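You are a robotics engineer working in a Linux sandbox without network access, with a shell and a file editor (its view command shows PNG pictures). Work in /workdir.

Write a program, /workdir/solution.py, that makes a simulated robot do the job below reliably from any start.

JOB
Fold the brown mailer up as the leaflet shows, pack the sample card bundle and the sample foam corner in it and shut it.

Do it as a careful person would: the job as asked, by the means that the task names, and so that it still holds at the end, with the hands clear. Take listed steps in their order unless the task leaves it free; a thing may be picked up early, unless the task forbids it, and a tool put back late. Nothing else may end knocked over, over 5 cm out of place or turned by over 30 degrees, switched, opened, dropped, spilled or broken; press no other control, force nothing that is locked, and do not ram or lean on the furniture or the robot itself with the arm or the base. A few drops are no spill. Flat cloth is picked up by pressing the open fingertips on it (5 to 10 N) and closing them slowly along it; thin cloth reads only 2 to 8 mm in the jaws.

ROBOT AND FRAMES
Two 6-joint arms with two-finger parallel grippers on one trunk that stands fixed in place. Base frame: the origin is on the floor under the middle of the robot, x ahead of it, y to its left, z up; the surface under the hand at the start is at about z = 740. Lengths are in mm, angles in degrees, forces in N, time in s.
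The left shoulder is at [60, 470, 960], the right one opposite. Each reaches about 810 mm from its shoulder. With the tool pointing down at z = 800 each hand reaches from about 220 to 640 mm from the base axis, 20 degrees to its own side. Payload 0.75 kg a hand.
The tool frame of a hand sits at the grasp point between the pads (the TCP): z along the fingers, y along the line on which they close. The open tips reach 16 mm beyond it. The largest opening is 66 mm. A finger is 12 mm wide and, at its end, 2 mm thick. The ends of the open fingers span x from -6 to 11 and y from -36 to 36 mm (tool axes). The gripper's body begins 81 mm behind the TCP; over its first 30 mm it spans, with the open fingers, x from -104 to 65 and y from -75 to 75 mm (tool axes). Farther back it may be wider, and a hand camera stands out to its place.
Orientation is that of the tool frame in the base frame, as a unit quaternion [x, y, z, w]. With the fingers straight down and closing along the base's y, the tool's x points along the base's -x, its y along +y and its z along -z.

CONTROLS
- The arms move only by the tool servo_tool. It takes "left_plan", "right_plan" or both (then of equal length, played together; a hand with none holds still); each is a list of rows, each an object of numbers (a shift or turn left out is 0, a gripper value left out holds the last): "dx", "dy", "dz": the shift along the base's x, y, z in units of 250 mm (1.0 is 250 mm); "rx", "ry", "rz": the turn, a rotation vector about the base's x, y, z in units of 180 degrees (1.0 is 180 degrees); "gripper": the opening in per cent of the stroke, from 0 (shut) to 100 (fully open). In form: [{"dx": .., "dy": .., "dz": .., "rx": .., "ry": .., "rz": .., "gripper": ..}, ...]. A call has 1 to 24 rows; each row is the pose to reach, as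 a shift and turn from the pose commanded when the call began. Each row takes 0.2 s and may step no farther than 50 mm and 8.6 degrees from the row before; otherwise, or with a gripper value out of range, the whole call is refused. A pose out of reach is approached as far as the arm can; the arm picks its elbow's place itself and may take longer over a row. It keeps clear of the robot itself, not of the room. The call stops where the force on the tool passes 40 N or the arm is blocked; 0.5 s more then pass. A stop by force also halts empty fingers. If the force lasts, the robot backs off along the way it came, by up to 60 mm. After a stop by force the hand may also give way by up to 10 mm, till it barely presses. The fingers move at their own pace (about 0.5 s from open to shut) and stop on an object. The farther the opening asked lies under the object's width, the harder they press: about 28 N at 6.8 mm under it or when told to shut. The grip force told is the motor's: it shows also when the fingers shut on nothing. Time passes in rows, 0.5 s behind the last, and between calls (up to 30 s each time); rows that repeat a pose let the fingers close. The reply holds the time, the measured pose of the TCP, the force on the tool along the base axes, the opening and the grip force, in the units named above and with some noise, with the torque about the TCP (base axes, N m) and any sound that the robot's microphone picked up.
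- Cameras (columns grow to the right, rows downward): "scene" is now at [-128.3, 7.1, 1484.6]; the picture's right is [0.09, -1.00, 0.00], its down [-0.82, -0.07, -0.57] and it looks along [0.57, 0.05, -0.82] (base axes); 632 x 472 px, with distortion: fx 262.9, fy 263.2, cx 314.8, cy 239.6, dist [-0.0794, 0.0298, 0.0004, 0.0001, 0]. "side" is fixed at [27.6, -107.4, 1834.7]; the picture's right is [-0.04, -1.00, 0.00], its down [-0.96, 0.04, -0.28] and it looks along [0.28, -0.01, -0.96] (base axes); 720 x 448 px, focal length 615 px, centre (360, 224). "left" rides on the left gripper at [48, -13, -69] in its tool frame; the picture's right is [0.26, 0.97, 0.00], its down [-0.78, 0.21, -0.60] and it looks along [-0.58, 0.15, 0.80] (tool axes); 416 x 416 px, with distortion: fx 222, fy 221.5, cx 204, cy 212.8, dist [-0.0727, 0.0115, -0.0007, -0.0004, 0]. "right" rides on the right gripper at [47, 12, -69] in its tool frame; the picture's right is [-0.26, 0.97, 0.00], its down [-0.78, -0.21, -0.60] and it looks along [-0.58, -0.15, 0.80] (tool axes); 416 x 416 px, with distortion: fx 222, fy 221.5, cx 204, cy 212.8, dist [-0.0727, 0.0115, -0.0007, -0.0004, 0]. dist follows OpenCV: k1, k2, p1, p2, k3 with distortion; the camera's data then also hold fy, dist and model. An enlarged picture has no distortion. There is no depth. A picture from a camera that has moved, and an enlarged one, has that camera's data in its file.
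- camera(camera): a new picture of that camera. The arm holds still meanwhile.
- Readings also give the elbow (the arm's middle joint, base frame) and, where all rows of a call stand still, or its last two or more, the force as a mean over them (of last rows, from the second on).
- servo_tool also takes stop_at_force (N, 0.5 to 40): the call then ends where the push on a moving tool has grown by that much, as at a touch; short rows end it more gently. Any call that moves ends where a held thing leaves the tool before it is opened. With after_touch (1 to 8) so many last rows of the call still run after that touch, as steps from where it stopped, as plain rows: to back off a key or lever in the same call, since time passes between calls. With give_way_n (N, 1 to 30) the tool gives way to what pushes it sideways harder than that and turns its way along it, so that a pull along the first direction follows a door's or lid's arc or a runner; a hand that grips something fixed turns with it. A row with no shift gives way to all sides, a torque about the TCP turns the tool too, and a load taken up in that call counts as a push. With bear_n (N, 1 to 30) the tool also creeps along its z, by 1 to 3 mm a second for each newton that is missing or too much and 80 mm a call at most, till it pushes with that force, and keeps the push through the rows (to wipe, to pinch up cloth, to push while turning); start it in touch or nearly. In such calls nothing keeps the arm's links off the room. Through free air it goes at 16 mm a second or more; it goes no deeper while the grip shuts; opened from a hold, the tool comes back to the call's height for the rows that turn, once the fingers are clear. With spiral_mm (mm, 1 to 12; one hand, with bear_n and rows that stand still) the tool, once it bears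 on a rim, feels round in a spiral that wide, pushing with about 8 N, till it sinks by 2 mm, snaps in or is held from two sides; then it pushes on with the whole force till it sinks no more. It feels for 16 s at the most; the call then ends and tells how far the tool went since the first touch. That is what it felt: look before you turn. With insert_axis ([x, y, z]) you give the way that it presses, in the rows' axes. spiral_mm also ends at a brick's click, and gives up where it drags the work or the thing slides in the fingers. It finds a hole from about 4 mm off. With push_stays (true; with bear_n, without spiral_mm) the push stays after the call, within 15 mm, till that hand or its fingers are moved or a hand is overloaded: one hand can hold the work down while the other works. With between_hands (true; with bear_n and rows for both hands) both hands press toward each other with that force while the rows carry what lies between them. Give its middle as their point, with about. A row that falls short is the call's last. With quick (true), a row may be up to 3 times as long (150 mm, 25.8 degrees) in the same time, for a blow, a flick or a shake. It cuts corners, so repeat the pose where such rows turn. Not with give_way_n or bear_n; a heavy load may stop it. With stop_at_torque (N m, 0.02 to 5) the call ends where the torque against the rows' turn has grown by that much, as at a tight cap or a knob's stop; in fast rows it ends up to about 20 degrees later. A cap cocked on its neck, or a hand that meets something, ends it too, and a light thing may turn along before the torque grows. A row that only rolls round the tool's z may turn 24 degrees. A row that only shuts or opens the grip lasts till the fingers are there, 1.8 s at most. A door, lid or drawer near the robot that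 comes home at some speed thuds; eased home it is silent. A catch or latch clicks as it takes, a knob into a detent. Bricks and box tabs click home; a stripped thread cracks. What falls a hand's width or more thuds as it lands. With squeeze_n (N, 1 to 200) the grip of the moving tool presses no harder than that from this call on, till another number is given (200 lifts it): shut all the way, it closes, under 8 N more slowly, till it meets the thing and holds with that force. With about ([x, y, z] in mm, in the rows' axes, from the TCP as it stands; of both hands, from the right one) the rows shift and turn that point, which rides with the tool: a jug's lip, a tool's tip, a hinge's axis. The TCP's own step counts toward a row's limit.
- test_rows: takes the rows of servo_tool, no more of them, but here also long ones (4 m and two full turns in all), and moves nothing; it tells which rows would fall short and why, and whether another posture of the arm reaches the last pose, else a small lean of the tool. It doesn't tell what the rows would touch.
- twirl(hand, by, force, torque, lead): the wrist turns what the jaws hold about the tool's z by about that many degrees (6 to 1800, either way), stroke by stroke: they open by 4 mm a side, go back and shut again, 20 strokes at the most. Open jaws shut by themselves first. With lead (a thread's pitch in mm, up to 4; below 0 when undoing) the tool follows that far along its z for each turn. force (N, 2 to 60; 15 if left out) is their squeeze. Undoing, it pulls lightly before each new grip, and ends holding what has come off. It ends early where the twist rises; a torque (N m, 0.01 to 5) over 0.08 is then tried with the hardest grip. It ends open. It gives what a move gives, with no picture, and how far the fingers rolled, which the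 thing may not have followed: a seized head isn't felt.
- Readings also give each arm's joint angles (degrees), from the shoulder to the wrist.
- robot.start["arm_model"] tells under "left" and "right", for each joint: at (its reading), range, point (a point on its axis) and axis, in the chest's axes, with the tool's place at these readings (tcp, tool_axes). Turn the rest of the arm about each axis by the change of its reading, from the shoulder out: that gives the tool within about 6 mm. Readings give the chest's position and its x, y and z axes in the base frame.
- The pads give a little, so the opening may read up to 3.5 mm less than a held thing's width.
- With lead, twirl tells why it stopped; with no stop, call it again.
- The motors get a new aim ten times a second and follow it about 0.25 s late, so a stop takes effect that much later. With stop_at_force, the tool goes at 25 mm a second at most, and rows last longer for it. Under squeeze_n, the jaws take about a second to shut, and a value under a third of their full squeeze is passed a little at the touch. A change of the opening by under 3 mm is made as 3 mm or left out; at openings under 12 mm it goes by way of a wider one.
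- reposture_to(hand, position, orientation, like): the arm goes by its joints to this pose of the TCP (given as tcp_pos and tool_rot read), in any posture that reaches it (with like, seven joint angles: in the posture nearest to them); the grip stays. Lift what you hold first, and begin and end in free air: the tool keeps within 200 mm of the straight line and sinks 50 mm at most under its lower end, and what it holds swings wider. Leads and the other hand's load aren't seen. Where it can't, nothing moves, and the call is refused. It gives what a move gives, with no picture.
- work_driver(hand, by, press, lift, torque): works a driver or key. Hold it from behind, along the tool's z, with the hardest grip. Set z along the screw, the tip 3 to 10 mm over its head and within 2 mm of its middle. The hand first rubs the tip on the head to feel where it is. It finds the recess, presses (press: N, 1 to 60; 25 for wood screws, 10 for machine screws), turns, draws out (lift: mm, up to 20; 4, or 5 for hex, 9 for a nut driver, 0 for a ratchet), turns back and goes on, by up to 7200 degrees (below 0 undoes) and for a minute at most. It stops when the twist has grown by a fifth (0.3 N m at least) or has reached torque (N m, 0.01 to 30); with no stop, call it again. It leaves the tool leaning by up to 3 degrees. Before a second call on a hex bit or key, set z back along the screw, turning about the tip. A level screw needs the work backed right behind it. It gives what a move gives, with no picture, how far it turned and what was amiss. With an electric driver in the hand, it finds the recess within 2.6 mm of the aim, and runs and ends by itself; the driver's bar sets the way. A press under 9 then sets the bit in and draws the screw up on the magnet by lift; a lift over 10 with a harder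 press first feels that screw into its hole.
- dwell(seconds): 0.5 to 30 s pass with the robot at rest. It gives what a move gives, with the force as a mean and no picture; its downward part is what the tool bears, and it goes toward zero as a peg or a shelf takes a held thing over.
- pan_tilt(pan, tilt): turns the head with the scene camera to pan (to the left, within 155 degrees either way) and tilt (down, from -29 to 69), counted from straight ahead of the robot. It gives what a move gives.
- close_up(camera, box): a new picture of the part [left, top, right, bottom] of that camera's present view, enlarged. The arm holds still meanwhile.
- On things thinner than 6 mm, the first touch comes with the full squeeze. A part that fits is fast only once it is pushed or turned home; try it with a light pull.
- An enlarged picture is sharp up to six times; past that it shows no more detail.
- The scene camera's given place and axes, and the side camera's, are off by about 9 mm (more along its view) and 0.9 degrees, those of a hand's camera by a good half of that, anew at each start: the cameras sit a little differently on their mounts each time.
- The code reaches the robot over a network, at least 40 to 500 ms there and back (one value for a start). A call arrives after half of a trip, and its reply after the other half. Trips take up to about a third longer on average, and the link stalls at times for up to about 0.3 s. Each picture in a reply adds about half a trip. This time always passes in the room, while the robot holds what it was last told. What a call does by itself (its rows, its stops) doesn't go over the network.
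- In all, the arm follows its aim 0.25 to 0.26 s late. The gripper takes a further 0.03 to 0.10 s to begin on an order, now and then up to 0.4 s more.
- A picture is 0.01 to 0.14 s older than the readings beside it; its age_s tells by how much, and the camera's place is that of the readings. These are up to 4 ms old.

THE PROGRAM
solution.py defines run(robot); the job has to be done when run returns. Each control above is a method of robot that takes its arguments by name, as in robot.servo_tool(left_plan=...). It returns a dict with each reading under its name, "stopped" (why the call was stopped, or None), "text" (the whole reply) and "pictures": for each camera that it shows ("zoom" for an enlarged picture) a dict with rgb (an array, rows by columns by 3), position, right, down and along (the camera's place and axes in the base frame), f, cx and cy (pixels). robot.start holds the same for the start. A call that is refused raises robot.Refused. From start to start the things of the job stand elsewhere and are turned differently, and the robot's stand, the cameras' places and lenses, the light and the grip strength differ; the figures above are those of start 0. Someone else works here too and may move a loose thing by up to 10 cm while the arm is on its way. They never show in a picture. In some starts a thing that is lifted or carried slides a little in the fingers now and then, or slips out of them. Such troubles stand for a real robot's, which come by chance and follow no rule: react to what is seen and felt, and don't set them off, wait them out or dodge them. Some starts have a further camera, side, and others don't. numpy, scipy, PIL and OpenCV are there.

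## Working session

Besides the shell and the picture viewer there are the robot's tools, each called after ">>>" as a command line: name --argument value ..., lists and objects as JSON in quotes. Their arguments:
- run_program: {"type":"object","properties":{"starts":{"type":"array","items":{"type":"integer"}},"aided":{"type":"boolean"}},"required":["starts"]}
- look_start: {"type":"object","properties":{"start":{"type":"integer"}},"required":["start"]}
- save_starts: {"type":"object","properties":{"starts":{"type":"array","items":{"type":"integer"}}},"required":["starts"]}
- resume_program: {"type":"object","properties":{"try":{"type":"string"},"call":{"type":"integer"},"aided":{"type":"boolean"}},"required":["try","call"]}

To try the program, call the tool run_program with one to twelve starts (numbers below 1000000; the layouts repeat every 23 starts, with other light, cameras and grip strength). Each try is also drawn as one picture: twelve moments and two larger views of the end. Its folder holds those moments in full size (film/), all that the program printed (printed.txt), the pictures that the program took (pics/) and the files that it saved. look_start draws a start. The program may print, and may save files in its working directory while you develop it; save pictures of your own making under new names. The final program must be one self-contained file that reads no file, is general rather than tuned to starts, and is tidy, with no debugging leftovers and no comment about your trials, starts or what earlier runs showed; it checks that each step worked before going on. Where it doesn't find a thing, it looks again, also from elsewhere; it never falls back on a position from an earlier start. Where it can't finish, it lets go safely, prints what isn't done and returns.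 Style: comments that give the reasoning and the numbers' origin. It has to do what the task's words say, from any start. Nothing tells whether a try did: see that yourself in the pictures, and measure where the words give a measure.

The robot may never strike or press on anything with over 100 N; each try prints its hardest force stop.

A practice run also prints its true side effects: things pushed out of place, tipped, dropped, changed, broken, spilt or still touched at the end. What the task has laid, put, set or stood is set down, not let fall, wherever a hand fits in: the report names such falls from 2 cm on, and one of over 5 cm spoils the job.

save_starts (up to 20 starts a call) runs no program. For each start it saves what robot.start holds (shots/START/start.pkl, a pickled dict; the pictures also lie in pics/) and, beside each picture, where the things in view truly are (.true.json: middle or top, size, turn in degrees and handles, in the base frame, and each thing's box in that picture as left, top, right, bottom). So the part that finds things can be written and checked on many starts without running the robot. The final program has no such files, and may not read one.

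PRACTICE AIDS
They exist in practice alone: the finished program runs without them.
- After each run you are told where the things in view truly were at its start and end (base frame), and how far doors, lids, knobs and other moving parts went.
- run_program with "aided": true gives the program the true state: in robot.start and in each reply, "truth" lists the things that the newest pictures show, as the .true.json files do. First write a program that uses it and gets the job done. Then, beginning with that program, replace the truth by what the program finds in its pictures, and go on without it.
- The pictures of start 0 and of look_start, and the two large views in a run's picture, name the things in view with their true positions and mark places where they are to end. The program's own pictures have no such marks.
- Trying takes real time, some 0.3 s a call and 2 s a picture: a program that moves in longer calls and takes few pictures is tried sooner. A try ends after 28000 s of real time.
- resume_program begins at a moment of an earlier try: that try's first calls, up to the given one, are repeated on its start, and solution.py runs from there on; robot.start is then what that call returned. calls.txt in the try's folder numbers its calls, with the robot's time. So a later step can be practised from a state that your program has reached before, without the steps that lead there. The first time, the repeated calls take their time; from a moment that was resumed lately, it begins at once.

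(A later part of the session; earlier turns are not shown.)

View /workdir/v/ends_152.png

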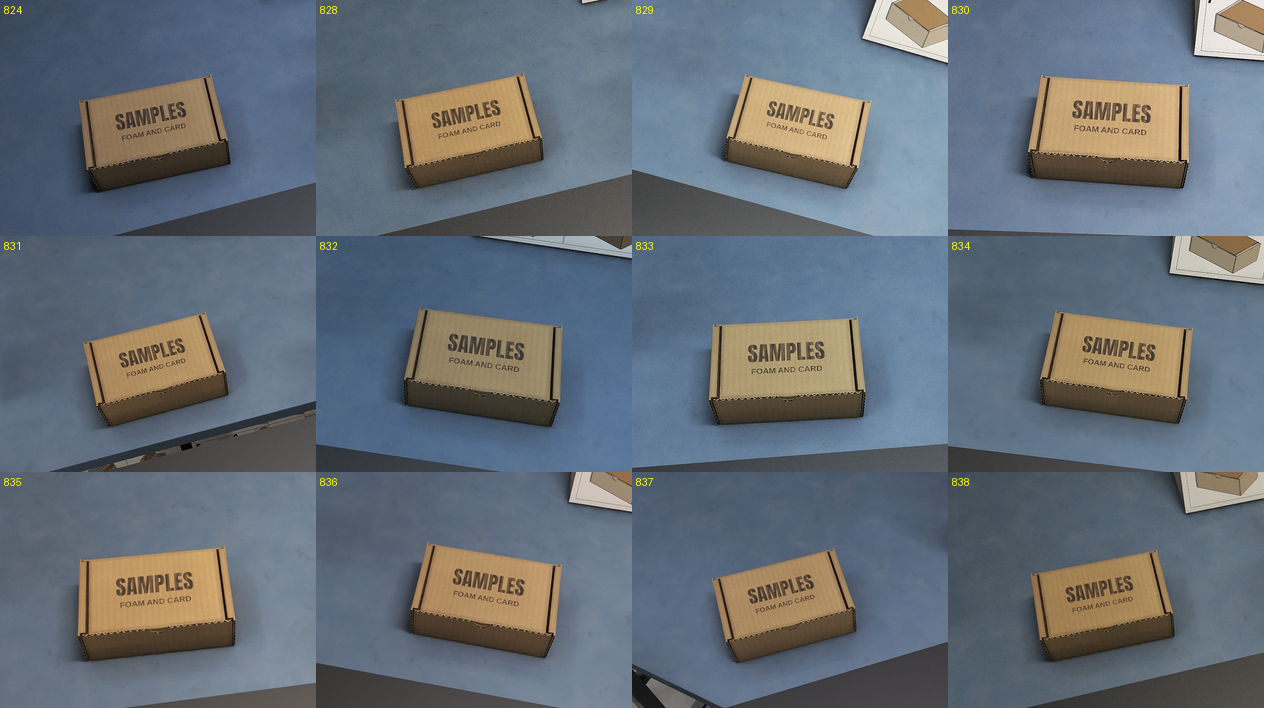

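>>> run_program --starts '[839,840,841,842,843,844,845,846,847,848,849,850]'

```text
start 839: the program ran to its end; ended at 1410 s after 696 calls; force stops 0; side effects: none; picture: runs/153_start839/film.png
truly, at the start (base frame, mm): brown mailer middle [231.0, -14.0, 741.0], turned -101.0 degrees; sample card bundle middle [314.0, 298.0, 748.0], turned 176.0 degrees; brown mailer inside top [235.0, -14.0, 743.0], turned -101.0 degrees; sample foam corner middle [380.0, -275.0, 748.0], turned 168.0 degrees; brown mailer right back ear middle [294.0, -143.0, 741.0], turned to 0.0 degrees (shut 90.0, open 0.0); brown mailer right lid wing middle [382.0, -151.0, 741.0], turned to 0.0 degrees (shut 90.0, open 0.0); brown mailer left inner wall middle [269.0, 177.0, 741.0], turned to 0.0 degrees (shut 90.0, open 0.0); brown mailer left wall top middle [262.0, 143.0, 741.0], turned to 0.0 degrees (shut 90.0, open 0.0); brown mailer back wall middle [318.0, -31.0, 741.0], turned to -0.0 degrees (shut 90.0, open 0.0); brown mailer left outer wall middle [255.0, 109.0, 741.0], turned to -0.0 degrees (shut 90.0, open 0.0); brown mailer left back ear middle [338.0, 83.0, 741.0], turned to 0.0 degrees (shut 90.0, open 0.0); brown mailer lid middle [402.0, -47.0, 741.0], turned to -0.0 degrees (shut 90.0, open 0.0); brown mailer right outer wall middle [207.0, -136.0, 741.0], turned to -0.0 degrees (shut 90.0, open 0.0); brown mailer right wall top middle [200.0, -170.0, 741.0], turned to 0.0 degrees (shut 90.0, open 0.0); brown mailer right inner wall middle [194.0, -204.0, 741.0], turned to 0.0 degrees (shut 90.0, open 0.0); brown mailer left front ear middle [168.0, 116.0, 741.0], turned to -0.0 degrees (shut 90.0, open 0.0)
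truly, at the end (base frame, mm): brown mailer middle [348.0, 7.0, 741.0], turned -91.0 degrees; sample card bundle middle [351.0, 45.0, 751.0], turned -92.0 degrees; brown mailer inside top [352.0, 7.0, 743.0], turned -91.0 degrees; sample foam corner middle [339.0, -15.0, 751.0], turned -91.0 degrees; mailer leaflet middle [595.0, -372.0, 873.0], turned -96.0 degrees; brown mailer left wall top middle [349.0, 97.0, 804.0], turned to 93.7 degrees (shut 90.0, open 0.0); brown mailer right wall top middle [347.0, -83.0, 804.0], turned to 93.8 degrees (shut 90.0, open 0.0); brown mailer left outer wall middle [349.0, 100.0, 773.0], turned to 89.6 degrees (shut 90.0, open 0.0); brown mailer left front ear middle [317.0, 97.0, 772.0], turned to 89.5 degrees (shut 90.0, open 0.0); brown mailer left inner wall middle [349.0, 93.0, 773.0], turned to 85.7 degrees (shut 90.0, open 0.0); brown mailer right outer wall middle [347.0, -87.0, 773.0], turned to 89.6 degrees (shut 90.0, open 0.0); brown mailer left back ear middle [380.0, 97.0, 771.0], turned to 89.5 degrees (shut 90.0, open 0.0); brown mailer left lid wing middle [350.0, 83.0, 780.0], turned to 103.3 degrees (shut 90.0, open 0.0); brown mailer right inner wall middle [347.0, -80.0, 773.0], turned to 85.6 degrees (shut 90.0, open 0.0); brown mailer right back ear middle [378.0, -84.0, 771.0], turned to 89.5 degrees (shut 90.0, open 0.0); brown mailer right lid wing middle [348.0, -73.0, 779.0], turned to 94.4 degrees (shut 90.0, open 0.0)
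truly, parts that move: brown mailer right back ear turns from 90 (shut) to 0 (open) degrees: 0 at the start, -2.8 to 155.9 on the way, 89.5 at the end; brown mailer right lid wing turns from 90 (shut) to 0 (open) degrees: 0 at the start, -3.9 to 172 on the way, 94.4 at the end; brown mailer left inner wall turns from 90 (shut) to 0 (open) degrees: 0 at the start, 0 to 134.5 on the way, 85.7 at the end; brown mailer left wall top turns from 90 (shut) to 0 (open) degrees: 0 at the start, -0.3 to 95 on the way, 93.7 at the end; brown mailer back wall turns from 90 (shut) to 0 (open) degrees: -0 at the start, -0.1 to 126.8 on the way, 90.3 at the end; brown mailer left outer wall turns from 90 (shut) to 0 (open) degrees: -0 at the start, -0 to 90.5 on the way, 89.6 at the end; brown mailer left back ear turns from 90 (shut) to 0 (open) degrees: 0 at the start, -2.7 to 156.2 on the way, 89.5 at the end; brown mailer lid turns from 90 (shut) to 0 (open) degrees: -0 at the start, -17.1 to 91.5 on the way, 91.4 at the end
The mailer is folded, packed and shut.

start 840: the program ran to its end; ended at 1447 s after 735 calls; force stops 1, the hardest at 43 N; side effects: none; picture: runs/153_start840/film.png
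truly, at the start (base frame, mm): brown mailer middle [387.0, 130.0, 741.0], turned -88.0 degrees; sample card bundle middle [391.0, 453.0, 748.0], turned 55.0 degrees; brown mailer inside top [391.0, 130.0, 743.0], turned -88.0 degrees; sample foam corner middle [531.0, -172.0, 748.0], turned 33.0 degrees; brown mailer right wall top middle [391.0, -30.0, 741.0], turned to 0.0 degrees (shut 90.0, open 0.0); brown mailer right outer wall middle [391.0, 5.0, 741.0], turned to -0.0 degrees (shut 90.0, open 0.0); brown mailer right inner wall middle [392.0, -64.0, 741.0], turned to 0.0 degrees (shut 90.0, open 0.0); brown mailer right front ear middle [304.0, 13.0, 741.0], turned to -0.0 degrees (shut 90.0, open 0.0); brown mailer left wall top middle [383.0, 290.0, 741.0], turned to 0.0 degrees (shut 90.0, open 0.0); brown mailer left inner wall middle [382.0, 324.0, 741.0], turned to 0.0 degrees (shut 90.0, open 0.0); brown mailer left outer wall middle [384.0, 255.0, 741.0], turned to -0.0 degrees (shut 90.0, open 0.0); brown mailer left back ear middle [471.0, 248.0, 741.0], turned to 0.0 degrees (shut 90.0, open 0.0); brown mailer right back ear middle [477.0, 18.0, 741.0], turned to 0.0 degrees (shut 90.0, open 0.0); brown mailer left front ear middle [297.0, 243.0, 741.0], turned to -0.0 degrees (shut 90.0, open 0.0); brown mailer front wall middle [299.0, 128.0, 741.0], turned to 0.0 degrees (shut 90.0, open 0.0); brown mailer left lid wing middle [559.0, 240.0, 741.0], turned to 0.0 degrees (shut 90.0, open 0.0)
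truly, at the end (base frame, mm): brown mailer middle [330.0, 12.0, 741.0], turned -90.0 degrees; sample card bundle middle [332.0, 51.0, 751.0], turned -91.0 degrees; brown mailer inside top [334.0, 12.0, 743.0], turned -90.0 degrees; sample foam corner middle [325.0, -10.0, 751.0], turned -92.0 degrees; brown mailer left wall top middle [329.0, 103.0, 804.0], turned to 93.9 degrees (shut 90.0, open 0.0); brown mailer left outer wall middle [329.0, 106.0, 773.0], turned to 89.6 degrees (shut 90.0, open 0.0); brown mailer left front ear middle [298.0, 102.0, 772.0], turned to 89.5 degrees (shut 90.0, open 0.0); brown mailer right wall top middle [330.0, -78.0, 804.0], turned to 93.9 degrees (shut 90.0, open 0.0); brown mailer left inner wall middle [329.0, 99.0, 773.0], turned to 85.4 degrees (shut 90.0, open 0.0); brown mailer left back ear middle [360.0, 103.0, 771.0], turned to 89.5 degrees (shut 90.0, open 0.0); brown mailer left lid wing middle [331.0, 89.0, 780.0], turned to 103.2 degrees (shut 90.0, open 0.0); brown mailer right outer wall middle [331.0, -81.0, 773.0], turned to 89.6 degrees (shut 90.0, open 0.0); brown mailer right front ear middle [299.0, -78.0, 772.0], turned to 89.5 degrees (shut 90.0, open 0.0); brown mailer right inner wall middle [330.0, -74.0, 773.0], turned to 85.4 degrees (shut 90.0, open 0.0); brown mailer right back ear middle [361.0, -78.0, 771.0], turned to 89.5 degrees (shut 90.0, open 0.0); brown mailer right lid wing middle [332.0, -68.0, 779.0], turned to 94.1 degrees (shut 90.0, open 0.0)
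truly, parts that move: brown mailer right wall top turns from 90 (shut) to 0 (open) degrees: 0 at the start, -0.4 to 95 on the way, 93.9 at the end; brown mailer right outer wall turns from 90 (shut) to 0 (open) degrees: -0 at the start, -0 to 90.5 on the way, 89.6 at the end; brown mailer right inner wall turns from 90 (shut) to 0 (open) degrees: 0 at the start, -0.5 to 130.6 on the way, 85.4 at the end; brown mailer right front ear turns from 90 (shut) to 0 (open) degrees: -0 at the start, -64.6 to 168 on the way, 89.5 at the end; brown mailer left wall top turns from 90 (shut) to 0 (open) degrees: 0 at the start, -0.7 to 95 on the way, 93.9 at the end; brown mailer left inner wall turns from 90 (shut) to 0 (open) degrees: 0 at the start, 0 to 114.5 on the way, 85.4 at the end; brown mailer left outer wall turns from 90 (shut) to 0 (open) degrees: -0 at the start, -0 to 90.4 on the way, 89.6 at the end; brown mailer left back ear turns from 90 (shut) to 0 (open) degrees: 0 at the start, -3 to 156.4 on the way, 89.5 at the end
The mailer is folded, packed and shut.

start 841: the program ran to its end; ended at 1393 s after 720 calls; force stops 1, the hardest at 40 N; side effects: none; picture: runs/153_start841/film.png
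truly, at the start (base frame, mm): brown mailer middle [253.0, -77.0, 741.0], turned -82.0 degrees; sample card bundle middle [281.0, 252.0, 748.0], turned 71.0 degrees; brown mailer inside top [257.0, -77.0, 743.0], turned -82.0 degrees; sample foam corner middle [360.0, -388.0, 748.0], turned -158.0 degrees; brown mailer left back ear middle [324.0, 49.0, 741.0], turned to 0.0 degrees (shut 90.0, open 0.0); brown mailer left lid wing middle [412.0, 51.0, 741.0], turned to 0.0 degrees (shut 90.0, open 0.0); brown mailer back wall middle [341.0, -65.0, 741.0], turned to -0.0 degrees (shut 90.0, open 0.0); brown mailer left outer wall middle [236.0, 47.0, 741.0], turned to -0.0 degrees (shut 90.0, open 0.0); brown mailer lid middle [426.0, -54.0, 741.0], turned to -0.0 degrees (shut 90.0, open 0.0); brown mailer left wall top middle [232.0, 81.0, 741.0], turned to 0.0 degrees (shut 90.0, open 0.0); brown mailer left inner wall middle [227.0, 115.0, 741.0], turned to 0.0 degrees (shut 90.0, open 0.0); brown mailer tuck flap middle [508.0, -42.0, 741.0], turned to -0.0 degrees (shut 90.0, open 0.0); brown mailer right back ear middle [355.0, -179.0, 741.0], turned to 0.0 degrees (shut 90.0, open 0.0); brown mailer right wall top middle [275.0, -235.0, 741.0], turned to 0.0 degrees (shut 90.0, open 0.0); brown mailer right inner wall middle [279.0, -269.0, 741.0], turned to 0.0 degrees (shut 90.0, open 0.0); brown mailer right outer wall middle [270.0, -201.0, 741.0], turned to -0.0 degrees (shut 90.0, open 0.0)
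truly, at the end (base frame, mm): brown mailer middle [335.0, 12.0, 741.0], turned -89.0 degrees; sample card bundle middle [338.0, 50.0, 751.0], turned -90.0 degrees; brown mailer inside top [339.0, 12.0, 743.0], turned -89.0 degrees; sample foam corner middle [329.0, -11.0, 751.0], turned -89.0 degrees; mailer leaflet middle [592.0, -402.0, 873.0], turned -89.0 degrees; brown mailer left wall top middle [333.0, 102.0, 804.0], turned to 93.6 degrees (shut 90.0, open 0.0); brown mailer left outer wall middle [333.0, 105.0, 773.0], turned to 89.6 degrees (shut 90.0, open 0.0); brown mailer left inner wall middle [333.0, 98.0, 773.0], turned to 85.7 degrees (shut 90.0, open 0.0); brown mailer left back ear middle [364.0, 102.0, 771.0], turned to 89.5 degrees (shut 90.0, open 0.0); brown mailer right wall top middle [337.0, -79.0, 804.0], turned to 94.2 degrees (shut 90.0, open 0.0); brown mailer left lid wing middle [335.0, 88.0, 780.0], turned to 103.3 degrees (shut 90.0, open 0.0); brown mailer right outer wall middle [337.0, -82.0, 773.0], turned to 89.6 degrees (shut 90.0, open 0.0); brown mailer right front ear middle [305.0, -79.0, 772.0], turned to 89.5 degrees (shut 90.0, open 0.0); brown mailer right inner wall middle [337.0, -75.0, 773.0], turned to 85.2 degrees (shut 90.0, open 0.0); brown mailer right back ear middle [367.0, -78.0, 771.0], turned to 89.5 degrees (shut 90.0, open 0.0); brown mailer right lid wing middle [337.0, -69.0, 779.0], turned to 93.8 degrees (shut 90.0, open 0.0)
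truly, parts that move: brown mailer left back ear turns from 90 (shut) to 0 (open) degrees: 0 at the start, -2.2 to 155.3 on the way, 89.5 at the end; brown mailer left lid wing turns from 90 (shut) to 0 (open) degrees: 0 at the start, -14.7 to 172 on the way, 103.3 at the end; brown mailer back wall turns from 90 (shut) to 0 (open) degrees: -0 at the start, -0.1 to 124.3 on the way, 89.1 at the end; brown mailer left outer wall turns from 90 (shut) to 0 (open) degrees: -0 at the start, -0 to 90.5 on the way, 89.6 at the end; brown mailer lid turns from 90 (shut) to 0 (open) degrees: -0 at the start, -13 to 91.5 on the way, 91.3 at the end; brown mailer left wall top turns from 90 (shut) to 0 (open) degrees: 0 at the start, -0.4 to 95 on the way, 93.6 at the end; brown mailer left inner wall turns from 90 (shut) to 0 (open) degrees: 0 at the start, 0 to 133.9 on the way, 85.7 at the end; brown mailer tuck flap turns from 90 (shut) to 0 (open) degrees: -0 at the start, -0 to 120.5 on the way, 88.2 at the end
The mailer is folded, packed and shut.

start 842: the program ran to its end; ended at 1564 s after 715 calls; force stops 0; side effects: none; picture: runs/153_start842/film.png
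truly, at the start (base frame, mm): brown mailer middle [353.0, -128.0, 741.0], turned -121.0 degrees; sample card bundle middle [412.0, 150.0, 748.0], turned -54.0 degrees; brown mailer inside top [356.0, -130.0, 743.0], turned -121.0 degrees; sample foam corner middle [412.0, -426.0, 748.0], turned 9.0 degrees; brown mailer left front ear middle [337.0, 15.0, 741.0], turned to -0.0 degrees (shut 90.0, open 0.0); brown mailer front wall middle [278.0, -83.0, 741.0], turned to 0.0 degrees (shut 90.0, open 0.0); brown mailer left outer wall middle [417.0, -20.0, 741.0], turned to -0.0 degrees (shut 90.0, open 0.0); brown mailer right lid wing middle [449.0, -308.0, 741.0], turned to 0.0 degrees (shut 90.0, open 0.0); brown mailer left wall top middle [435.0, 9.0, 741.0], turned to 0.0 degrees (shut 90.0, open 0.0); brown mailer left inner wall middle [452.0, 39.0, 741.0], turned to 0.0 degrees (shut 90.0, open 0.0); brown mailer right back ear middle [368.0, -271.0, 741.0], turned to 0.0 degrees (shut 90.0, open 0.0); brown mailer lid middle [503.0, -217.0, 741.0], turned to -0.0 degrees (shut 90.0, open 0.0); brown mailer tuck flap middle [574.0, -260.0, 741.0], turned to -0.0 degrees (shut 90.0, open 0.0); mailer leaflet middle [726.0, -401.0, 873.0], turned -91.0 degrees; brown mailer left back ear middle [486.0, -74.0, 741.0], turned to 0.0 degrees (shut 90.0, open 0.0); brown mailer right wall top middle [271.0, -265.0, 741.0], turned to 0.0 degrees (shut 90.0, open 0.0)
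truly, at the end (base frame, mm): brown mailer middle [342.0, 6.0, 741.0], turned -92.0 degrees; sample card bundle middle [345.0, 42.0, 751.0], turned -93.0 degrees; brown mailer inside top [346.0, 6.0, 743.0], turned -92.0 degrees; sample foam corner middle [349.0, -23.0, 751.0], turned 171.0 degrees; brown mailer left wall top middle [345.0, 96.0, 804.0], turned to 93.7 degrees (shut 90.0, open 0.0); brown mailer left outer wall middle [345.0, 100.0, 773.0], turned to 89.6 degrees (shut 90.0, open 0.0); brown mailer left front ear middle [313.0, 97.0, 772.0], turned to 89.5 degrees (shut 90.0, open 0.0); brown mailer right wall top middle [339.0, -84.0, 804.0], turned to 94.2 degrees (shut 90.0, open 0.0); brown mailer left inner wall middle [344.0, 93.0, 773.0], turned to 85.7 degrees (shut 90.0, open 0.0); brown mailer left back ear middle [375.0, 95.0, 771.0], turned to 89.5 degrees (shut 90.0, open 0.0); brown mailer left lid wing middle [345.0, 83.0, 780.0], turned to 103.3 degrees (shut 90.0, open 0.0); brown mailer right outer wall middle [339.0, -87.0, 773.0], turned to 89.6 degrees (shut 90.0, open 0.0); brown mailer right front ear middle [307.0, -83.0, 772.0], turned to 89.5 degrees (shut 90.0, open 0.0); brown mailer right inner wall middle [339.0, -80.0, 773.0], turned to 85.1 degrees (shut 90.0, open 0.0); brown mailer right back ear middle [370.0, -85.0, 771.0], turned to 89.5 degrees (shut 90.0, open 0.0); brown mailer right lid wing middle [340.0, -74.0, 779.0], turned to 95.4 degrees (shut 90.0, open 0.0)
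truly, parts that move: brown mailer left front ear turns from 90 (shut) to 0 (open) degrees: -0 at the start, -49.4 to 167.4 on the way, 89.5 at the end; brown mailer front wall turns from 90 (shut) to 0 (open) degrees: 0 at the start, 0 to 154 on the way, 89.2 at the end; brown mailer left outer wall turns from 90 (shut) to 0 (open) degrees: -0 at the start, -0 to 90.5 on the way, 89.6 at the end; brown mailer right lid wing turns from 90 (shut) to 0 (open) degrees: 0 at the start, -3.6 to 172 on the way, 95.4 at the end; brown mailer left wall top turns from 90 (shut) to 0 (open) degrees: 0 at the start, -1 to 95 on the way, 93.7 at the end; brown mailer left inner wall turns from 90 (shut) to 0 (open) degrees: 0 at the start, -0.6 to 135.4 on the way, 85.7 at the end; brown mailer right back ear turns from 90 (shut) to 0 (open) degrees: 0 at the start, -3.5 to 156.6 on the way, 89.5 at the end; brown mailer lid turns from 90 (shut) to 0 (open) degrees: -0 at the start, -15.5 to 91.3 on the way, 91.3 at the end
The mailer is folded, packed and shut.

start 843: the program ran to its end; ended at 1359 s after 690 calls; force stops 1, the hardest at 40 N; side effects: none; picture: runs/153_start843/film.png
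truly, at the start (base frame, mm): brown mailer middle [328.0, -53.0, 741.0], turned -111.0 degrees; sample card bundle middle [323.0, 226.0, 748.0], turned -2.0 degrees; brown mailer inside top [332.0, -55.0, 743.0], turned -111.0 degrees; sample foam corner middle [343.0, -340.0, 748.0], turned 90.0 degrees; brown mailer right back ear middle [367.0, -192.0, 741.0], turned to 0.0 degrees (shut 90.0, open 0.0); brown mailer left front ear middle [289.0, 85.0, 741.0], turned to -0.0 degrees (shut 90.0, open 0.0); brown mailer left wall top middle [386.0, 96.0, 741.0], turned to 0.0 degrees (shut 90.0, open 0.0); brown mailer left outer wall middle [373.0, 63.0, 741.0], turned to -0.0 degrees (shut 90.0, open 0.0); brown mailer left inner wall middle [398.0, 128.0, 741.0], turned to 0.0 degrees (shut 90.0, open 0.0); brown mailer right wall top middle [270.0, -202.0, 741.0], turned to 0.0 degrees (shut 90.0, open 0.0); brown mailer right inner wall middle [258.0, -234.0, 741.0], turned to 0.0 degrees (shut 90.0, open 0.0); brown mailer right outer wall middle [283.0, -170.0, 741.0], turned to -0.0 degrees (shut 90.0, open 0.0); brown mailer right lid wing middle [453.0, -215.0, 741.0], turned to 0.0 degrees (shut 90.0, open 0.0); brown mailer left back ear middle [451.0, 23.0, 741.0], turned to 0.0 degrees (shut 90.0, open 0.0); brown mailer front wall middle [246.0, -21.0, 741.0], turned to 0.0 degrees (shut 90.0, open 0.0); brown mailer back wall middle [410.0, -85.0, 741.0], turned to -0.0 degrees (shut 90.0, open 0.0)
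truly, at the end (base frame, mm): brown mailer middle [336.0, 17.0, 741.0], turned -90.0 degrees; sample card bundle middle [338.0, 55.0, 751.0], turned -92.0 degrees; brown mailer inside top [340.0, 17.0, 743.0], turned -90.0 degrees; sample foam corner middle [342.0, -9.0, 751.0], turned 173.0 degrees; brown mailer left wall top middle [336.0, 107.0, 804.0], turned to 94.0 degrees (shut 90.0, open 0.0); brown mailer left outer wall middle [336.0, 111.0, 773.0], turned to 89.6 degrees (shut 90.0, open 0.0); brown mailer left front ear middle [304.0, 107.0, 772.0], turned to 89.5 degrees (shut 90.0, open 0.0); brown mailer left inner wall middle [336.0, 103.0, 773.0], turned to 85.3 degrees (shut 90.0, open 0.0); brown mailer left back ear middle [367.0, 107.0, 771.0], turned to 89.5 degrees (shut 90.0, open 0.0); brown mailer left lid wing middle [337.0, 94.0, 780.0], turned to 103.3 degrees (shut 90.0, open 0.0); brown mailer right wall top middle [335.0, -73.0, 804.0], turned to 94.0 degrees (shut 90.0, open 0.0); brown mailer right outer wall middle [335.0, -76.0, 773.0], turned to 89.6 degrees (shut 90.0, open 0.0); brown mailer right front ear middle [303.0, -73.0, 772.0], turned to 89.5 degrees (shut 90.0, open 0.0); brown mailer right inner wall middle [335.0, -69.0, 773.0], turned to 85.3 degrees (shut 90.0, open 0.0); brown mailer right back ear middle [366.0, -73.0, 771.0], turned to 89.5 degrees (shut 90.0, open 0.0); brown mailer right lid wing middle [336.0, -63.0, 779.0], turned to 93.9 degrees (shut 90.0, open 0.0)
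truly, parts that move: brown mailer right back ear turns from 90 (shut) to 0 (open) degrees: 0 at the start, -2.6 to 157.3 on the way, 89.5 at the end; brown mailer left front ear turns from 90 (shut) to 0 (open) degrees: -0 at the start, -71.3 to 167.3 on the way, 89.5 at the end; brown mailer left wall top turns from 90 (shut) to 0 (open) degrees: 0 at the start, -1 to 95 on the way, 94 at the end; brown mailer left outer wall turns from 90 (shut) to 0 (open) degrees: -0 at the start, -0.1 to 90.5 on the way, 89.6 at the end; brown mailer left inner wall turns from 90 (shut) to 0 (open) degrees: 0 at the start, 0 to 131.8 on the way, 85.3 at the end; brown mailer right wall top turns from 90 (shut) to 0 (open) degrees: 0 at the start, -0.6 to 95 on the way, 94 at the end; brown mailer right inner wall turns from 90 (shut) to 0 (open) degrees: 0 at the start, 0 to 130.3 on the way, 85.3 at the end; brown mailer right outer wall turns from 90 (shut) to 0 (open) degrees: -0 at the start, -0 to 90.5 on the way, 89.6 at the end
The mailer is folded, packed and shut.

start 844: the program ran to its end; ended at 1562 s after 725 calls; force stops 0; side effects: none; picture: runs/153_start844/film.png
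truly, at the start (base frame, mm): brown mailer middle [325.0, -21.0, 741.0], turned -80.0 degrees; sample card bundle middle [371.0, 244.0, 748.0], turned -79.0 degrees; brown mailer inside top [329.0, -20.0, 743.0], turned -80.0 degrees; sample foam corner middle [410.0, -340.0, 748.0], turned -62.0 degrees; brown mailer left outer wall middle [303.0, 102.0, 741.0], turned to -0.0 degrees (shut 90.0, open 0.0); brown mailer left wall top middle [296.0, 136.0, 741.0], turned to 0.0 degrees (shut 90.0, open 0.0); brown mailer left back ear middle [390.0, 108.0, 741.0], turned to 0.0 degrees (shut 90.0, open 0.0); brown mailer left inner wall middle [290.0, 170.0, 741.0], turned to 0.0 degrees (shut 90.0, open 0.0); brown mailer left front ear middle [219.0, 76.0, 741.0], turned to -0.0 degrees (shut 90.0, open 0.0); brown mailer back wall middle [412.0, -5.0, 741.0], turned to -0.0 degrees (shut 90.0, open 0.0); brown mailer left lid wing middle [478.0, 114.0, 741.0], turned to 0.0 degrees (shut 90.0, open 0.0); brown mailer front wall middle [239.0, -37.0, 741.0], turned to 0.0 degrees (shut 90.0, open 0.0); brown mailer lid middle [497.0, 10.0, 741.0], turned to -0.0 degrees (shut 90.0, open 0.0); brown mailer right wall top middle [354.0, -178.0, 741.0], turned to 0.0 degrees (shut 90.0, open 0.0); brown mailer right outer wall middle [348.0, -144.0, 741.0], turned to -0.0 degrees (shut 90.0, open 0.0); brown mailer right front ear middle [261.0, -150.0, 741.0], turned to -0.0 degrees (shut 90.0, open 0.0)
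truly, at the end (base frame, mm): brown mailer middle [347.0, 6.0, 741.0], turned -90.0 degrees; sample card bundle middle [348.0, 42.0, 751.0], turned -92.0 degrees; brown mailer inside top [351.0, 5.0, 743.0], turned -90.0 degrees; sample foam corner middle [339.0, -19.0, 751.0], turned -91.0 degrees; brown mailer left wall top middle [348.0, 96.0, 804.0], turned to 93.9 degrees (shut 90.0, open 0.0); brown mailer left outer wall middle [348.0, 99.0, 773.0], turned to 89.6 degrees (shut 90.0, open 0.0); brown mailer left front ear middle [316.0, 96.0, 772.0], turned to 89.5 degrees (shut 90.0, open 0.0); brown mailer right wall top middle [347.0, -85.0, 804.0], turned to 94.1 degrees (shut 90.0, open 0.0); brown mailer left inner wall middle [348.0, 92.0, 773.0], turned to 85.4 degrees (shut 90.0, open 0.0); brown mailer left back ear middle [379.0, 95.0, 771.0], turned to 89.5 degrees (shut 90.0, open 0.0); brown mailer left lid wing middle [349.0, 82.0, 780.0], turned to 103.3 degrees (shut 90.0, open 0.0); brown mailer right outer wall middle [347.0, -88.0, 773.0], turned to 89.6 degrees (shut 90.0, open 0.0); brown mailer right front ear middle [315.0, -84.0, 772.0], turned to 89.5 degrees (shut 90.0, open 0.0); brown mailer right inner wall middle [347.0, -81.0, 773.0], turned to 85.2 degrees (shut 90.0, open 0.0); brown mailer right back ear middle [378.0, -85.0, 771.0], turned to 89.5 degrees (shut 90.0, open 0.0); brown mailer right lid wing middle [348.0, -74.0, 779.0], turned to 95.2 degrees (shut 90.0, open 0.0)
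truly, parts that move: brown mailer left outer wall turns from 90 (shut) to 0 (open) degrees: -0 at the start, -0 to 90.5 on the way, 89.6 at the end; brown mailer left wall top turns from 90 (shut) to 0 (open) degrees: 0 at the start, -0.8 to 95 on the way, 93.9 at the end; brown mailer left back ear turns from 90 (shut) to 0 (open) degrees: 0 at the start, -1.2 to 157.9 on the way, 89.5 at the end; brown mailer left inner wall turns from 90 (shut) to 0 (open) degrees: 0 at the start, 0 to 136.5 on the way, 85.4 at the end; brown mailer left front ear turns from 90 (shut) to 0 (open) degrees: -0 at the start, -47.8 to 168.2 on the way, 89.5 at the end; brown mailer back wall turns from 90 (shut) to 0 (open) degrees: -0 at the start, -0.1 to 125 on the way, 90.4 at the end; brown mailer left lid wing turns from 90 (shut) to 0 (open) degrees: 0 at the start, -14.2 to 172 on the way, 103.3 at the end; brown mailer front wall turns from 90 (shut) to 0 (open) degrees: 0 at the start, 0 to 153.5 on the way, 89.3 at the end
The mailer is folded, packed and shut.

start 845: the program ran to its end; ended at 1350 s after 667 calls; force stops 0; side effects: none; picture: runs/153_start845/film.png
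truly, at the start (base frame, mm): brown mailer middle [248.0, 89.0, 741.0], turned -111.0 degrees; sample card bundle middle [371.0, 436.0, 748.0], turned 152.0 degrees; brown mailer inside top [251.0, 88.0, 743.0], turned -111.0 degrees; sample foam corner middle [351.0, -303.0, 748.0], turned -146.0 degrees; brown mailer right lid wing middle [374.0, -71.0, 741.0], turned to 0.0 degrees (shut 90.0, open 0.0); brown mailer right back ear middle [289.0, -49.0, 741.0], turned to 0.0 degrees (shut 90.0, open 0.0); brown mailer lid middle [411.0, 28.0, 741.0], turned to -0.0 degrees (shut 90.0, open 0.0); brown mailer back wall middle [330.0, 58.0, 741.0], turned to -0.0 degrees (shut 90.0, open 0.0); brown mailer right outer wall middle [204.0, -28.0, 741.0], turned to -0.0 degrees (shut 90.0, open 0.0); brown mailer tuck flap middle [489.0, -1.0, 741.0], turned to -0.0 degrees (shut 90.0, open 0.0); brown mailer right wall top middle [192.0, -61.0, 741.0], turned to 0.0 degrees (shut 90.0, open 0.0); brown mailer right inner wall middle [180.0, -93.0, 741.0], turned to 0.0 degrees (shut 90.0, open 0.0); brown mailer left lid wing middle [448.0, 126.0, 741.0], turned to 0.0 degrees (shut 90.0, open 0.0); brown mailer left back ear middle [369.0, 166.0, 741.0], turned to 0.0 degrees (shut 90.0, open 0.0); brown mailer left inner wall middle [316.0, 271.0, 741.0], turned to 0.0 degrees (shut 90.0, open 0.0); brown mailer left wall top middle [304.0, 239.0, 741.0], turned to 0.0 degrees (shut 90.0, open 0.0)
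truly, at the end (base frame, mm): brown mailer middle [349.0, 7.0, 741.0], turned -90.0 degrees; sample card bundle middle [351.0, 45.0, 751.0], turned 88.0 degrees; brown mailer inside top [353.0, 7.0, 743.0], turned -90.0 degrees; sample foam corner middle [343.0, -17.0, 751.0], turned -90.0 degrees; brown mailer left wall top middle [349.0, 97.0, 804.0], turned to 93.7 degrees (shut 90.0, open 0.0); brown mailer right wall top middle [348.0, -83.0, 804.0], turned to 94.1 degrees (shut 90.0, open 0.0); brown mailer left outer wall middle [349.0, 100.0, 773.0], turned to 89.6 degrees (shut 90.0, open 0.0); brown mailer left front ear middle [317.0, 97.0, 772.0], turned to 89.5 degrees (shut 90.0, open 0.0); brown mailer left inner wall middle [349.0, 93.0, 773.0], turned to 85.6 degrees (shut 90.0, open 0.0); brown mailer right outer wall middle [348.0, -87.0, 773.0], turned to 89.6 degrees (shut 90.0, open 0.0); brown mailer left back ear middle [380.0, 97.0, 771.0], turned to 89.5 degrees (shut 90.0, open 0.0); brown mailer left lid wing middle [350.0, 84.0, 780.0], turned to 103.3 degrees (shut 90.0, open 0.0); brown mailer right inner wall middle [348.0, -80.0, 773.0], turned to 85.2 degrees (shut 90.0, open 0.0); mailer leaflet middle [610.0, -227.0, 873.0], turned -95.0 degrees; brown mailer right lid wing middle [349.0, -73.0, 779.0], turned to 94.2 degrees (shut 90.0, open 0.0); brown mailer right back ear middle [379.0, -84.0, 771.0], turned to 89.5 degrees (shut 90.0, open 0.0)
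truly, parts that move: brown mailer right lid wing turns from 90 (shut) to 0 (open) degrees: 0 at the start, -3.1 to 172 on the way, 94.2 at the end; brown mailer right back ear turns from 90 (shut) to 0 (open) degrees: 0 at the start, -4.4 to 158.2 on the way, 89.5 at the end; brown mailer lid turns from 90 (shut) to 0 (open) degrees: -0 at the start, -14.3 to 91.3 on the way, 91.3 at the end; brown mailer back wall turns from 90 (shut) to 0 (open) degrees: -0 at the start, -0.1 to 120.2 on the way, 89.5 at the end; brown mailer right outer wall turns from 90 (shut) to 0 (open) degrees: -0 at the start, -0 to 90.5 on the way, 89.6 at the end; brown mailer tuck flap turns from 90 (shut) to 0 (open) degrees: -0 at the start, -0 to 123.2 on the way, 88.3 at the end; brown mailer right wall top turns from 90 (shut) to 0 (open) degrees: 0 at the start, -0.9 to 95 on the way, 94.1 at the end; brown mailer right inner wall turns from 90 (shut) to 0 (open) degrees: 0 at the start, 0 to 129.8 on the way, 85.2 at the end
The mailer is folded, packed and shut.

start 846: the program ran to its end; ended at 1392 s after 733 calls; force stops 1, the hardest at 40 N; side effects: none; picture: runs/153_start846/film.png
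truly, at the start (base frame, mm): brown mailer middle [326.0, -28.0, 741.0], turned -123.0 degrees; sample card bundle middle [570.0, 274.0, 748.0], turned -39.0 degrees; brown mailer inside top [329.0, -30.0, 743.0], turned -123.0 degrees; sample foam corner middle [451.0, -327.0, 748.0], turned -56.0 degrees; brown mailer left front ear middle [317.0, 116.0, 741.0], turned to -0.0 degrees (shut 90.0, open 0.0); brown mailer left outer wall middle [395.0, 76.0, 741.0], turned to -0.0 degrees (shut 90.0, open 0.0); brown mailer left wall top middle [414.0, 105.0, 741.0], turned to 0.0 degrees (shut 90.0, open 0.0); brown mailer front wall middle [253.0, 20.0, 741.0], turned to 0.0 degrees (shut 90.0, open 0.0); brown mailer left inner wall middle [433.0, 134.0, 741.0], turned to 0.0 degrees (shut 90.0, open 0.0); brown mailer right back ear middle [335.0, -172.0, 741.0], turned to 0.0 degrees (shut 90.0, open 0.0); brown mailer right lid wing middle [414.0, -212.0, 741.0], turned to 0.0 degrees (shut 90.0, open 0.0); brown mailer left back ear middle [462.0, 20.0, 741.0], turned to 0.0 degrees (shut 90.0, open 0.0); brown mailer back wall middle [399.0, -77.0, 741.0], turned to -0.0 degrees (shut 90.0, open 0.0); brown mailer lid middle [471.0, -124.0, 741.0], turned to -0.0 degrees (shut 90.0, open 0.0); brown mailer right outer wall middle [257.0, -132.0, 741.0], turned to -0.0 degrees (shut 90.0, open 0.0); brown mailer right wall top middle [238.0, -161.0, 741.0], turned to 0.0 degrees (shut 90.0, open 0.0)
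truly, at the end (base frame, mm): brown mailer middle [345.0, 12.0, 741.0], turned -89.0 degrees; sample card bundle middle [347.0, 49.0, 751.0], turned -90.0 degrees; brown mailer inside top [349.0, 12.0, 743.0], turned -89.0 degrees; sample foam corner middle [341.0, -12.0, 751.0], turned -90.0 degrees; brown mailer left wall top middle [344.0, 102.0, 804.0], turned to 93.6 degrees (shut 90.0, open 0.0); brown mailer left outer wall middle [344.0, 105.0, 773.0], turned to 89.6 degrees (shut 90.0, open 0.0); brown mailer left front ear middle [312.0, 101.0, 772.0], turned to 89.5 degrees (shut 90.0, open 0.0); brown mailer right wall top middle [347.0, -78.0, 804.0], turned to 93.7 degrees (shut 90.0, open 0.0); brown mailer left inner wall middle [344.0, 98.0, 773.0], turned to 85.7 degrees (shut 90.0, open 0.0); brown mailer left back ear middle [374.0, 103.0, 771.0], turned to 89.5 degrees (shut 90.0, open 0.0); brown mailer left lid wing middle [345.0, 88.0, 780.0], turned to 103.3 degrees (shut 90.0, open 0.0); brown mailer right outer wall middle [347.0, -82.0, 773.0], turned to 89.6 degrees (shut 90.0, open 0.0); brown mailer right front ear middle [315.0, -79.0, 772.0], turned to 89.5 degrees (shut 90.0, open 0.0); brown mailer right inner wall middle [347.0, -75.0, 773.0], turned to 85.7 degrees (shut 90.0, open 0.0); brown mailer right lid wing middle [348.0, -69.0, 779.0], turned to 94.0 degrees (shut 90.0, open 0.0); brown mailer right back ear middle [378.0, -78.0, 771.0], turned to 89.5 degrees (shut 90.0, open 0.0)
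truly, parts that move: brown mailer left front ear turns from 90 (shut) to 0 (open) degrees: -0 at the start, -73.9 to 167.7 on the way, 89.5 at the end; brown mailer left outer wall turns from 90 (shut) to 0 (open) degrees: -0 at the start, -0 to 90.5 on the way, 89.6 at the end; brown mailer left wall top turns from 90 (shut) to 0 (open) degrees: 0 at the start, -0.4 to 95 on the way, 93.6 at the end; brown mailer front wall turns from 90 (shut) to 0 (open) degrees: 0 at the start, -0.3 to 160.7 on the way, 89.3 at the end; brown mailer left inner wall turns from 90 (shut) to 0 (open) degrees: 0 at the start, 0 to 133.8 on the way, 85.7 at the end; brown mailer right back ear turns from 90 (shut) to 0 (open) degrees: 0 at the start, -3.6 to 155.9 on the way, 89.5 at the end; brown mailer right lid wing turns from 90 (shut) to 0 (open) degrees: 0 at the start, -4.8 to 172 on the way, 94 at the end; brown mailer left back ear turns from 90 (shut) to 0 (open) degrees: 0 at the start, -3.1 to 156.3 on the way, 89.5 at the end
The mailer is folded, packed and shut.

start 847: the program ran to its end; ended at 1461 s after 699 calls; force stops 0; side effects: none; picture: runs/153_start847/film.png
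truly, at the start (base frame, mm): brown mailer middle [312.0, -130.0, 741.0], turned -77.0 degrees; sample card bundle middle [450.0, 192.0, 748.0], turned -41.0 degrees; brown mailer inside top [316.0, -129.0, 743.0], turned -77.0 degrees; sample foam corner middle [393.0, -464.0, 748.0], turned -72.0 degrees; brown mailer right wall top middle [347.0, -286.0, 741.0], turned to 0.0 degrees (shut 90.0, open 0.0); brown mailer right inner wall middle [355.0, -320.0, 741.0], turned to 0.0 degrees (shut 90.0, open 0.0); brown mailer right outer wall middle [339.0, -252.0, 741.0], turned to -0.0 degrees (shut 90.0, open 0.0); brown mailer left back ear middle [371.0, 1.0, 741.0], turned to 0.0 degrees (shut 90.0, open 0.0); brown mailer right back ear middle [422.0, -223.0, 741.0], turned to 0.0 degrees (shut 90.0, open 0.0); brown mailer left wall top middle [276.0, 26.0, 741.0], turned to 0.0 degrees (shut 90.0, open 0.0); brown mailer left outer wall middle [284.0, -8.0, 741.0], turned to -0.0 degrees (shut 90.0, open 0.0); brown mailer left inner wall middle [269.0, 59.0, 741.0], turned to 0.0 degrees (shut 90.0, open 0.0); brown mailer right front ear middle [253.0, -262.0, 741.0], turned to -0.0 degrees (shut 90.0, open 0.0); brown mailer left lid wing middle [459.0, 11.0, 741.0], turned to 0.0 degrees (shut 90.0, open 0.0); brown mailer back wall middle [398.0, -111.0, 741.0], turned to -0.0 degrees (shut 90.0, open 0.0); brown mailer left front ear middle [202.0, -37.0, 741.0], turned to -0.0 degrees (shut 90.0, open 0.0)
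truly, at the end (base frame, mm): brown mailer middle [349.0, 12.0, 741.0], turned -92.0 degrees; sample card bundle middle [351.0, 49.0, 751.0], turned -94.0 degrees; brown mailer inside top [353.0, 12.0, 743.0], turned -92.0 degrees; sample foam corner middle [353.0, -15.0, 751.0], turned 171.0 degrees; brown mailer left wall top middle [352.0, 102.0, 804.0], turned to 94.0 degrees (shut 90.0, open 0.0); brown mailer left front ear middle [321.0, 103.0, 772.0], turned to 89.5 degrees (shut 90.0, open 0.0); brown mailer right wall top middle [346.0, -78.0, 804.0], turned to 94.1 degrees (shut 90.0, open 0.0); brown mailer left outer wall middle [353.0, 106.0, 773.0], turned to 89.6 degrees (shut 90.0, open 0.0); brown mailer left inner wall middle [352.0, 98.0, 773.0], turned to 85.4 degrees (shut 90.0, open 0.0); brown mailer left back ear middle [383.0, 101.0, 771.0], turned to 89.5 degrees (shut 90.0, open 0.0); brown mailer right outer wall middle [346.0, -81.0, 773.0], turned to 89.6 degrees (shut 90.0, open 0.0); brown mailer left lid wing middle [353.0, 89.0, 780.0], turned to 103.3 degrees (shut 90.0, open 0.0); brown mailer right front ear middle [314.0, -77.0, 772.0], turned to 89.5 degrees (shut 90.0, open 0.0); brown mailer right inner wall middle [346.0, -74.0, 773.0], turned to 85.2 degrees (shut 90.0, open 0.0); brown mailer right back ear middle [377.0, -79.0, 771.0], turned to 89.5 degrees (shut 90.0, open 0.0); brown mailer right lid wing middle [348.0, -68.0, 779.0], turned to 94.5 degrees (shut 90.0, open 0.0)
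truly, parts that move: brown mailer right wall top turns from 90 (shut) to 0 (open) degrees: 0 at the start, -0.8 to 95 on the way, 94.1 at the end; brown mailer right inner wall turns from 90 (shut) to 0 (open) degrees: 0 at the start, 0 to 128.8 on the way, 85.2 at the end; brown mailer right outer wall turns from 90 (shut) to 0 (open) degrees: -0 at the start, -0 to 90.5 on the way, 89.6 at the end; brown mailer left back ear turns from 90 (shut) to 0 (open) degrees: 0 at the start, -2.3 to 156.7 on the way, 89.5 at the end; brown mailer right back ear turns from 90 (shut) to 0 (open) degrees: 0 at the start, -3.2 to 156.8 on the way, 89.5 at the end; brown mailer left wall top turns from 90 (shut) to 0 (open) degrees: 0 at the start, -0.7 to 95 on the way, 94 at the end; brown mailer left outer wall turns from 90 (shut) to 0 (open) degrees: -0 at the start, -0.1 to 90.5 on the way, 89.6 at the end; brown mailer left inner wall turns from 90 (shut) to 0 (open) degrees: 0 at the start, 0 to 134.7 on the way, 85.4 at the end
The mailer is folded, packed and shut.

start 848: the program ran to its end; ended at 1489 s after 711 calls; force stops 1, the hardest at 40 N; side effects: none; picture: runs/153_start848/film.png
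truly, at the start (base frame, mm): brown mailer middle [302.0, 71.0, 741.0], turned -92.0 degrees; sample card bundle middle [420.0, 401.0, 748.0], turned -49.0 degrees; brown mailer inside top [306.0, 71.0, 743.0], turned -92.0 degrees; sample foam corner middle [455.0, -177.0, 748.0], turned 13.0 degrees; brown mailer left inner wall middle [308.0, 265.0, 741.0], turned to 0.0 degrees (shut 90.0, open 0.0); brown mailer left wall top middle [307.0, 231.0, 741.0], turned to 0.0 degrees (shut 90.0, open 0.0); brown mailer left back ear middle [392.0, 183.0, 741.0], turned to 0.0 degrees (shut 90.0, open 0.0); brown mailer right wall top middle [297.0, -89.0, 741.0], turned to 0.0 degrees (shut 90.0, open 0.0); brown mailer left outer wall middle [306.0, 196.0, 741.0], turned to -0.0 degrees (shut 90.0, open 0.0); brown mailer right outer wall middle [298.0, -54.0, 741.0], turned to -0.0 degrees (shut 90.0, open 0.0); brown mailer right inner wall middle [296.0, -123.0, 741.0], turned to 0.0 degrees (shut 90.0, open 0.0); brown mailer left lid wing middle [480.0, 171.0, 741.0], turned to 0.0 degrees (shut 90.0, open 0.0); brown mailer right front ear middle [212.0, -41.0, 741.0], turned to -0.0 degrees (shut 90.0, open 0.0); brown mailer right back ear middle [385.0, -46.0, 741.0], turned to 0.0 degrees (shut 90.0, open 0.0); brown mailer left front ear middle [219.0, 189.0, 741.0], turned to -0.0 degrees (shut 90.0, open 0.0); brown mailer front wall middle [215.0, 74.0, 741.0], turned to 0.0 degrees (shut 90.0, open 0.0)
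truly, at the end (base frame, mm): brown mailer middle [346.0, 7.0, 741.0], turned -91.0 degrees; sample card bundle middle [347.0, 49.0, 751.0], turned -89.0 degrees; brown mailer inside top [350.0, 7.0, 743.0], turned -91.0 degrees; sample foam corner middle [342.0, -12.0, 751.0], turned -89.0 degrees; brown mailer left wall top middle [348.0, 97.0, 804.0], turned to 94.0 degrees (shut 90.0, open 0.0); brown mailer right wall top middle [345.0, -83.0, 804.0], turned to 94.2 degrees (shut 90.0, open 0.0); brown mailer left outer wall middle [348.0, 101.0, 773.0], turned to 89.6 degrees (shut 90.0, open 0.0); brown mailer right outer wall middle [345.0, -86.0, 773.0], turned to 89.6 degrees (shut 90.0, open 0.0); brown mailer left front ear middle [316.0, 98.0, 772.0], turned to 89.5 degrees (shut 90.0, open 0.0); brown mailer right front ear middle [314.0, -83.0, 772.0], turned to 89.5 degrees (shut 90.0, open 0.0); brown mailer left inner wall middle [348.0, 93.0, 773.0], turned to 85.3 degrees (shut 90.0, open 0.0); brown mailer right inner wall middle [345.0, -79.0, 773.0], turned to 85.1 degrees (shut 90.0, open 0.0); brown mailer right back ear middle [376.0, -83.0, 771.0], turned to 89.5 degrees (shut 90.0, open 0.0); brown mailer right lid wing middle [346.0, -73.0, 779.0], turned to 94.2 degrees (shut 90.0, open 0.0); brown mailer left back ear middle [378.0, 97.0, 771.0], turned to 89.5 degrees (shut 90.0, open 0.0); brown mailer left lid wing middle [348.0, 84.0, 780.0], turned to 103.3 degrees (shut 90.0, open 0.0)
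truly, parts that move: brown mailer left inner wall turns from 90 (shut) to 0 (open) degrees: 0 at the start, 0 to 135.5 on the way, 85.3 at the end; brown mailer left wall top turns from 90 (shut) to 0 (open) degrees: 0 at the start, -0.6 to 95 on the way, 94 at the end; brown mailer left back ear turns from 90 (shut) to 0 (open) degrees: 0 at the start, -2.6 to 156.7 on the way, 89.5 at the end; brown mailer right wall top turns from 90 (shut) to 0 (open) degrees: 0 at the start, -0.7 to 95 on the way, 94.2 at the end; brown mailer left outer wall turns from 90 (shut) to 0 (open) degrees: -0 at the start, -0 to 90.5 on the way, 89.6 at the end; brown mailer right outer wall turns from 90 (shut) to 0 (open) degrees: -0 at the start, -0 to 90.6 on the way, 89.6 at the end; brown mailer right inner wall turns from 90 (shut) to 0 (open) degrees: 0 at the start, 0 to 129.9 on the way, 85.1 at the end; brown mailer left lid wing turns from 90 (shut) to 0 (open) degrees: 0 at the start, -13.7 to 172 on the way, 103.3 at the end
The mailer is folded, packed and shut.

start 849: the program ran to its end; ended at 1372 s after 726 calls; force stops 2, the hardest at 44 N; side effects: none; picture: runs/153_start849/film.png
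truly, at the start (base frame, mm): brown mailer middle [279.0, -58.0, 741.0], turned -113.0 degrees; sample card bundle middle [534.0, 138.0, 748.0], turned -76.0 degrees; brown mailer inside top [282.0, -60.0, 743.0], turned -113.0 degrees; sample foam corner middle [305.0, -322.0, 748.0], turned -94.0 degrees; mailer leaflet middle [667.0, -366.0, 873.0], turned -88.0 degrees; brown mailer left outer wall middle [328.0, 57.0, 741.0], turned to -0.0 degrees (shut 90.0, open 0.0); brown mailer left wall top middle [341.0, 89.0, 741.0], turned to 0.0 degrees (shut 90.0, open 0.0); brown mailer left inner wall middle [355.0, 120.0, 741.0], turned to 0.0 degrees (shut 90.0, open 0.0); brown mailer left back ear middle [403.0, 13.0, 741.0], turned to 0.0 degrees (shut 90.0, open 0.0); brown mailer left front ear middle [244.0, 81.0, 741.0], turned to -0.0 degrees (shut 90.0, open 0.0); brown mailer right lid wing middle [398.0, -224.0, 741.0], turned to 0.0 degrees (shut 90.0, open 0.0); brown mailer back wall middle [360.0, -93.0, 741.0], turned to -0.0 degrees (shut 90.0, open 0.0); brown mailer left lid wing middle [481.0, -30.0, 741.0], turned to 0.0 degrees (shut 90.0, open 0.0); brown mailer front wall middle [198.0, -24.0, 741.0], turned to 0.0 degrees (shut 90.0, open 0.0); brown mailer tuck flap middle [515.0, -159.0, 741.0], turned to -0.0 degrees (shut 90.0, open 0.0); brown mailer right back ear middle [313.0, -198.0, 741.0], turned to 0.0 degrees (shut 90.0, open 0.0)
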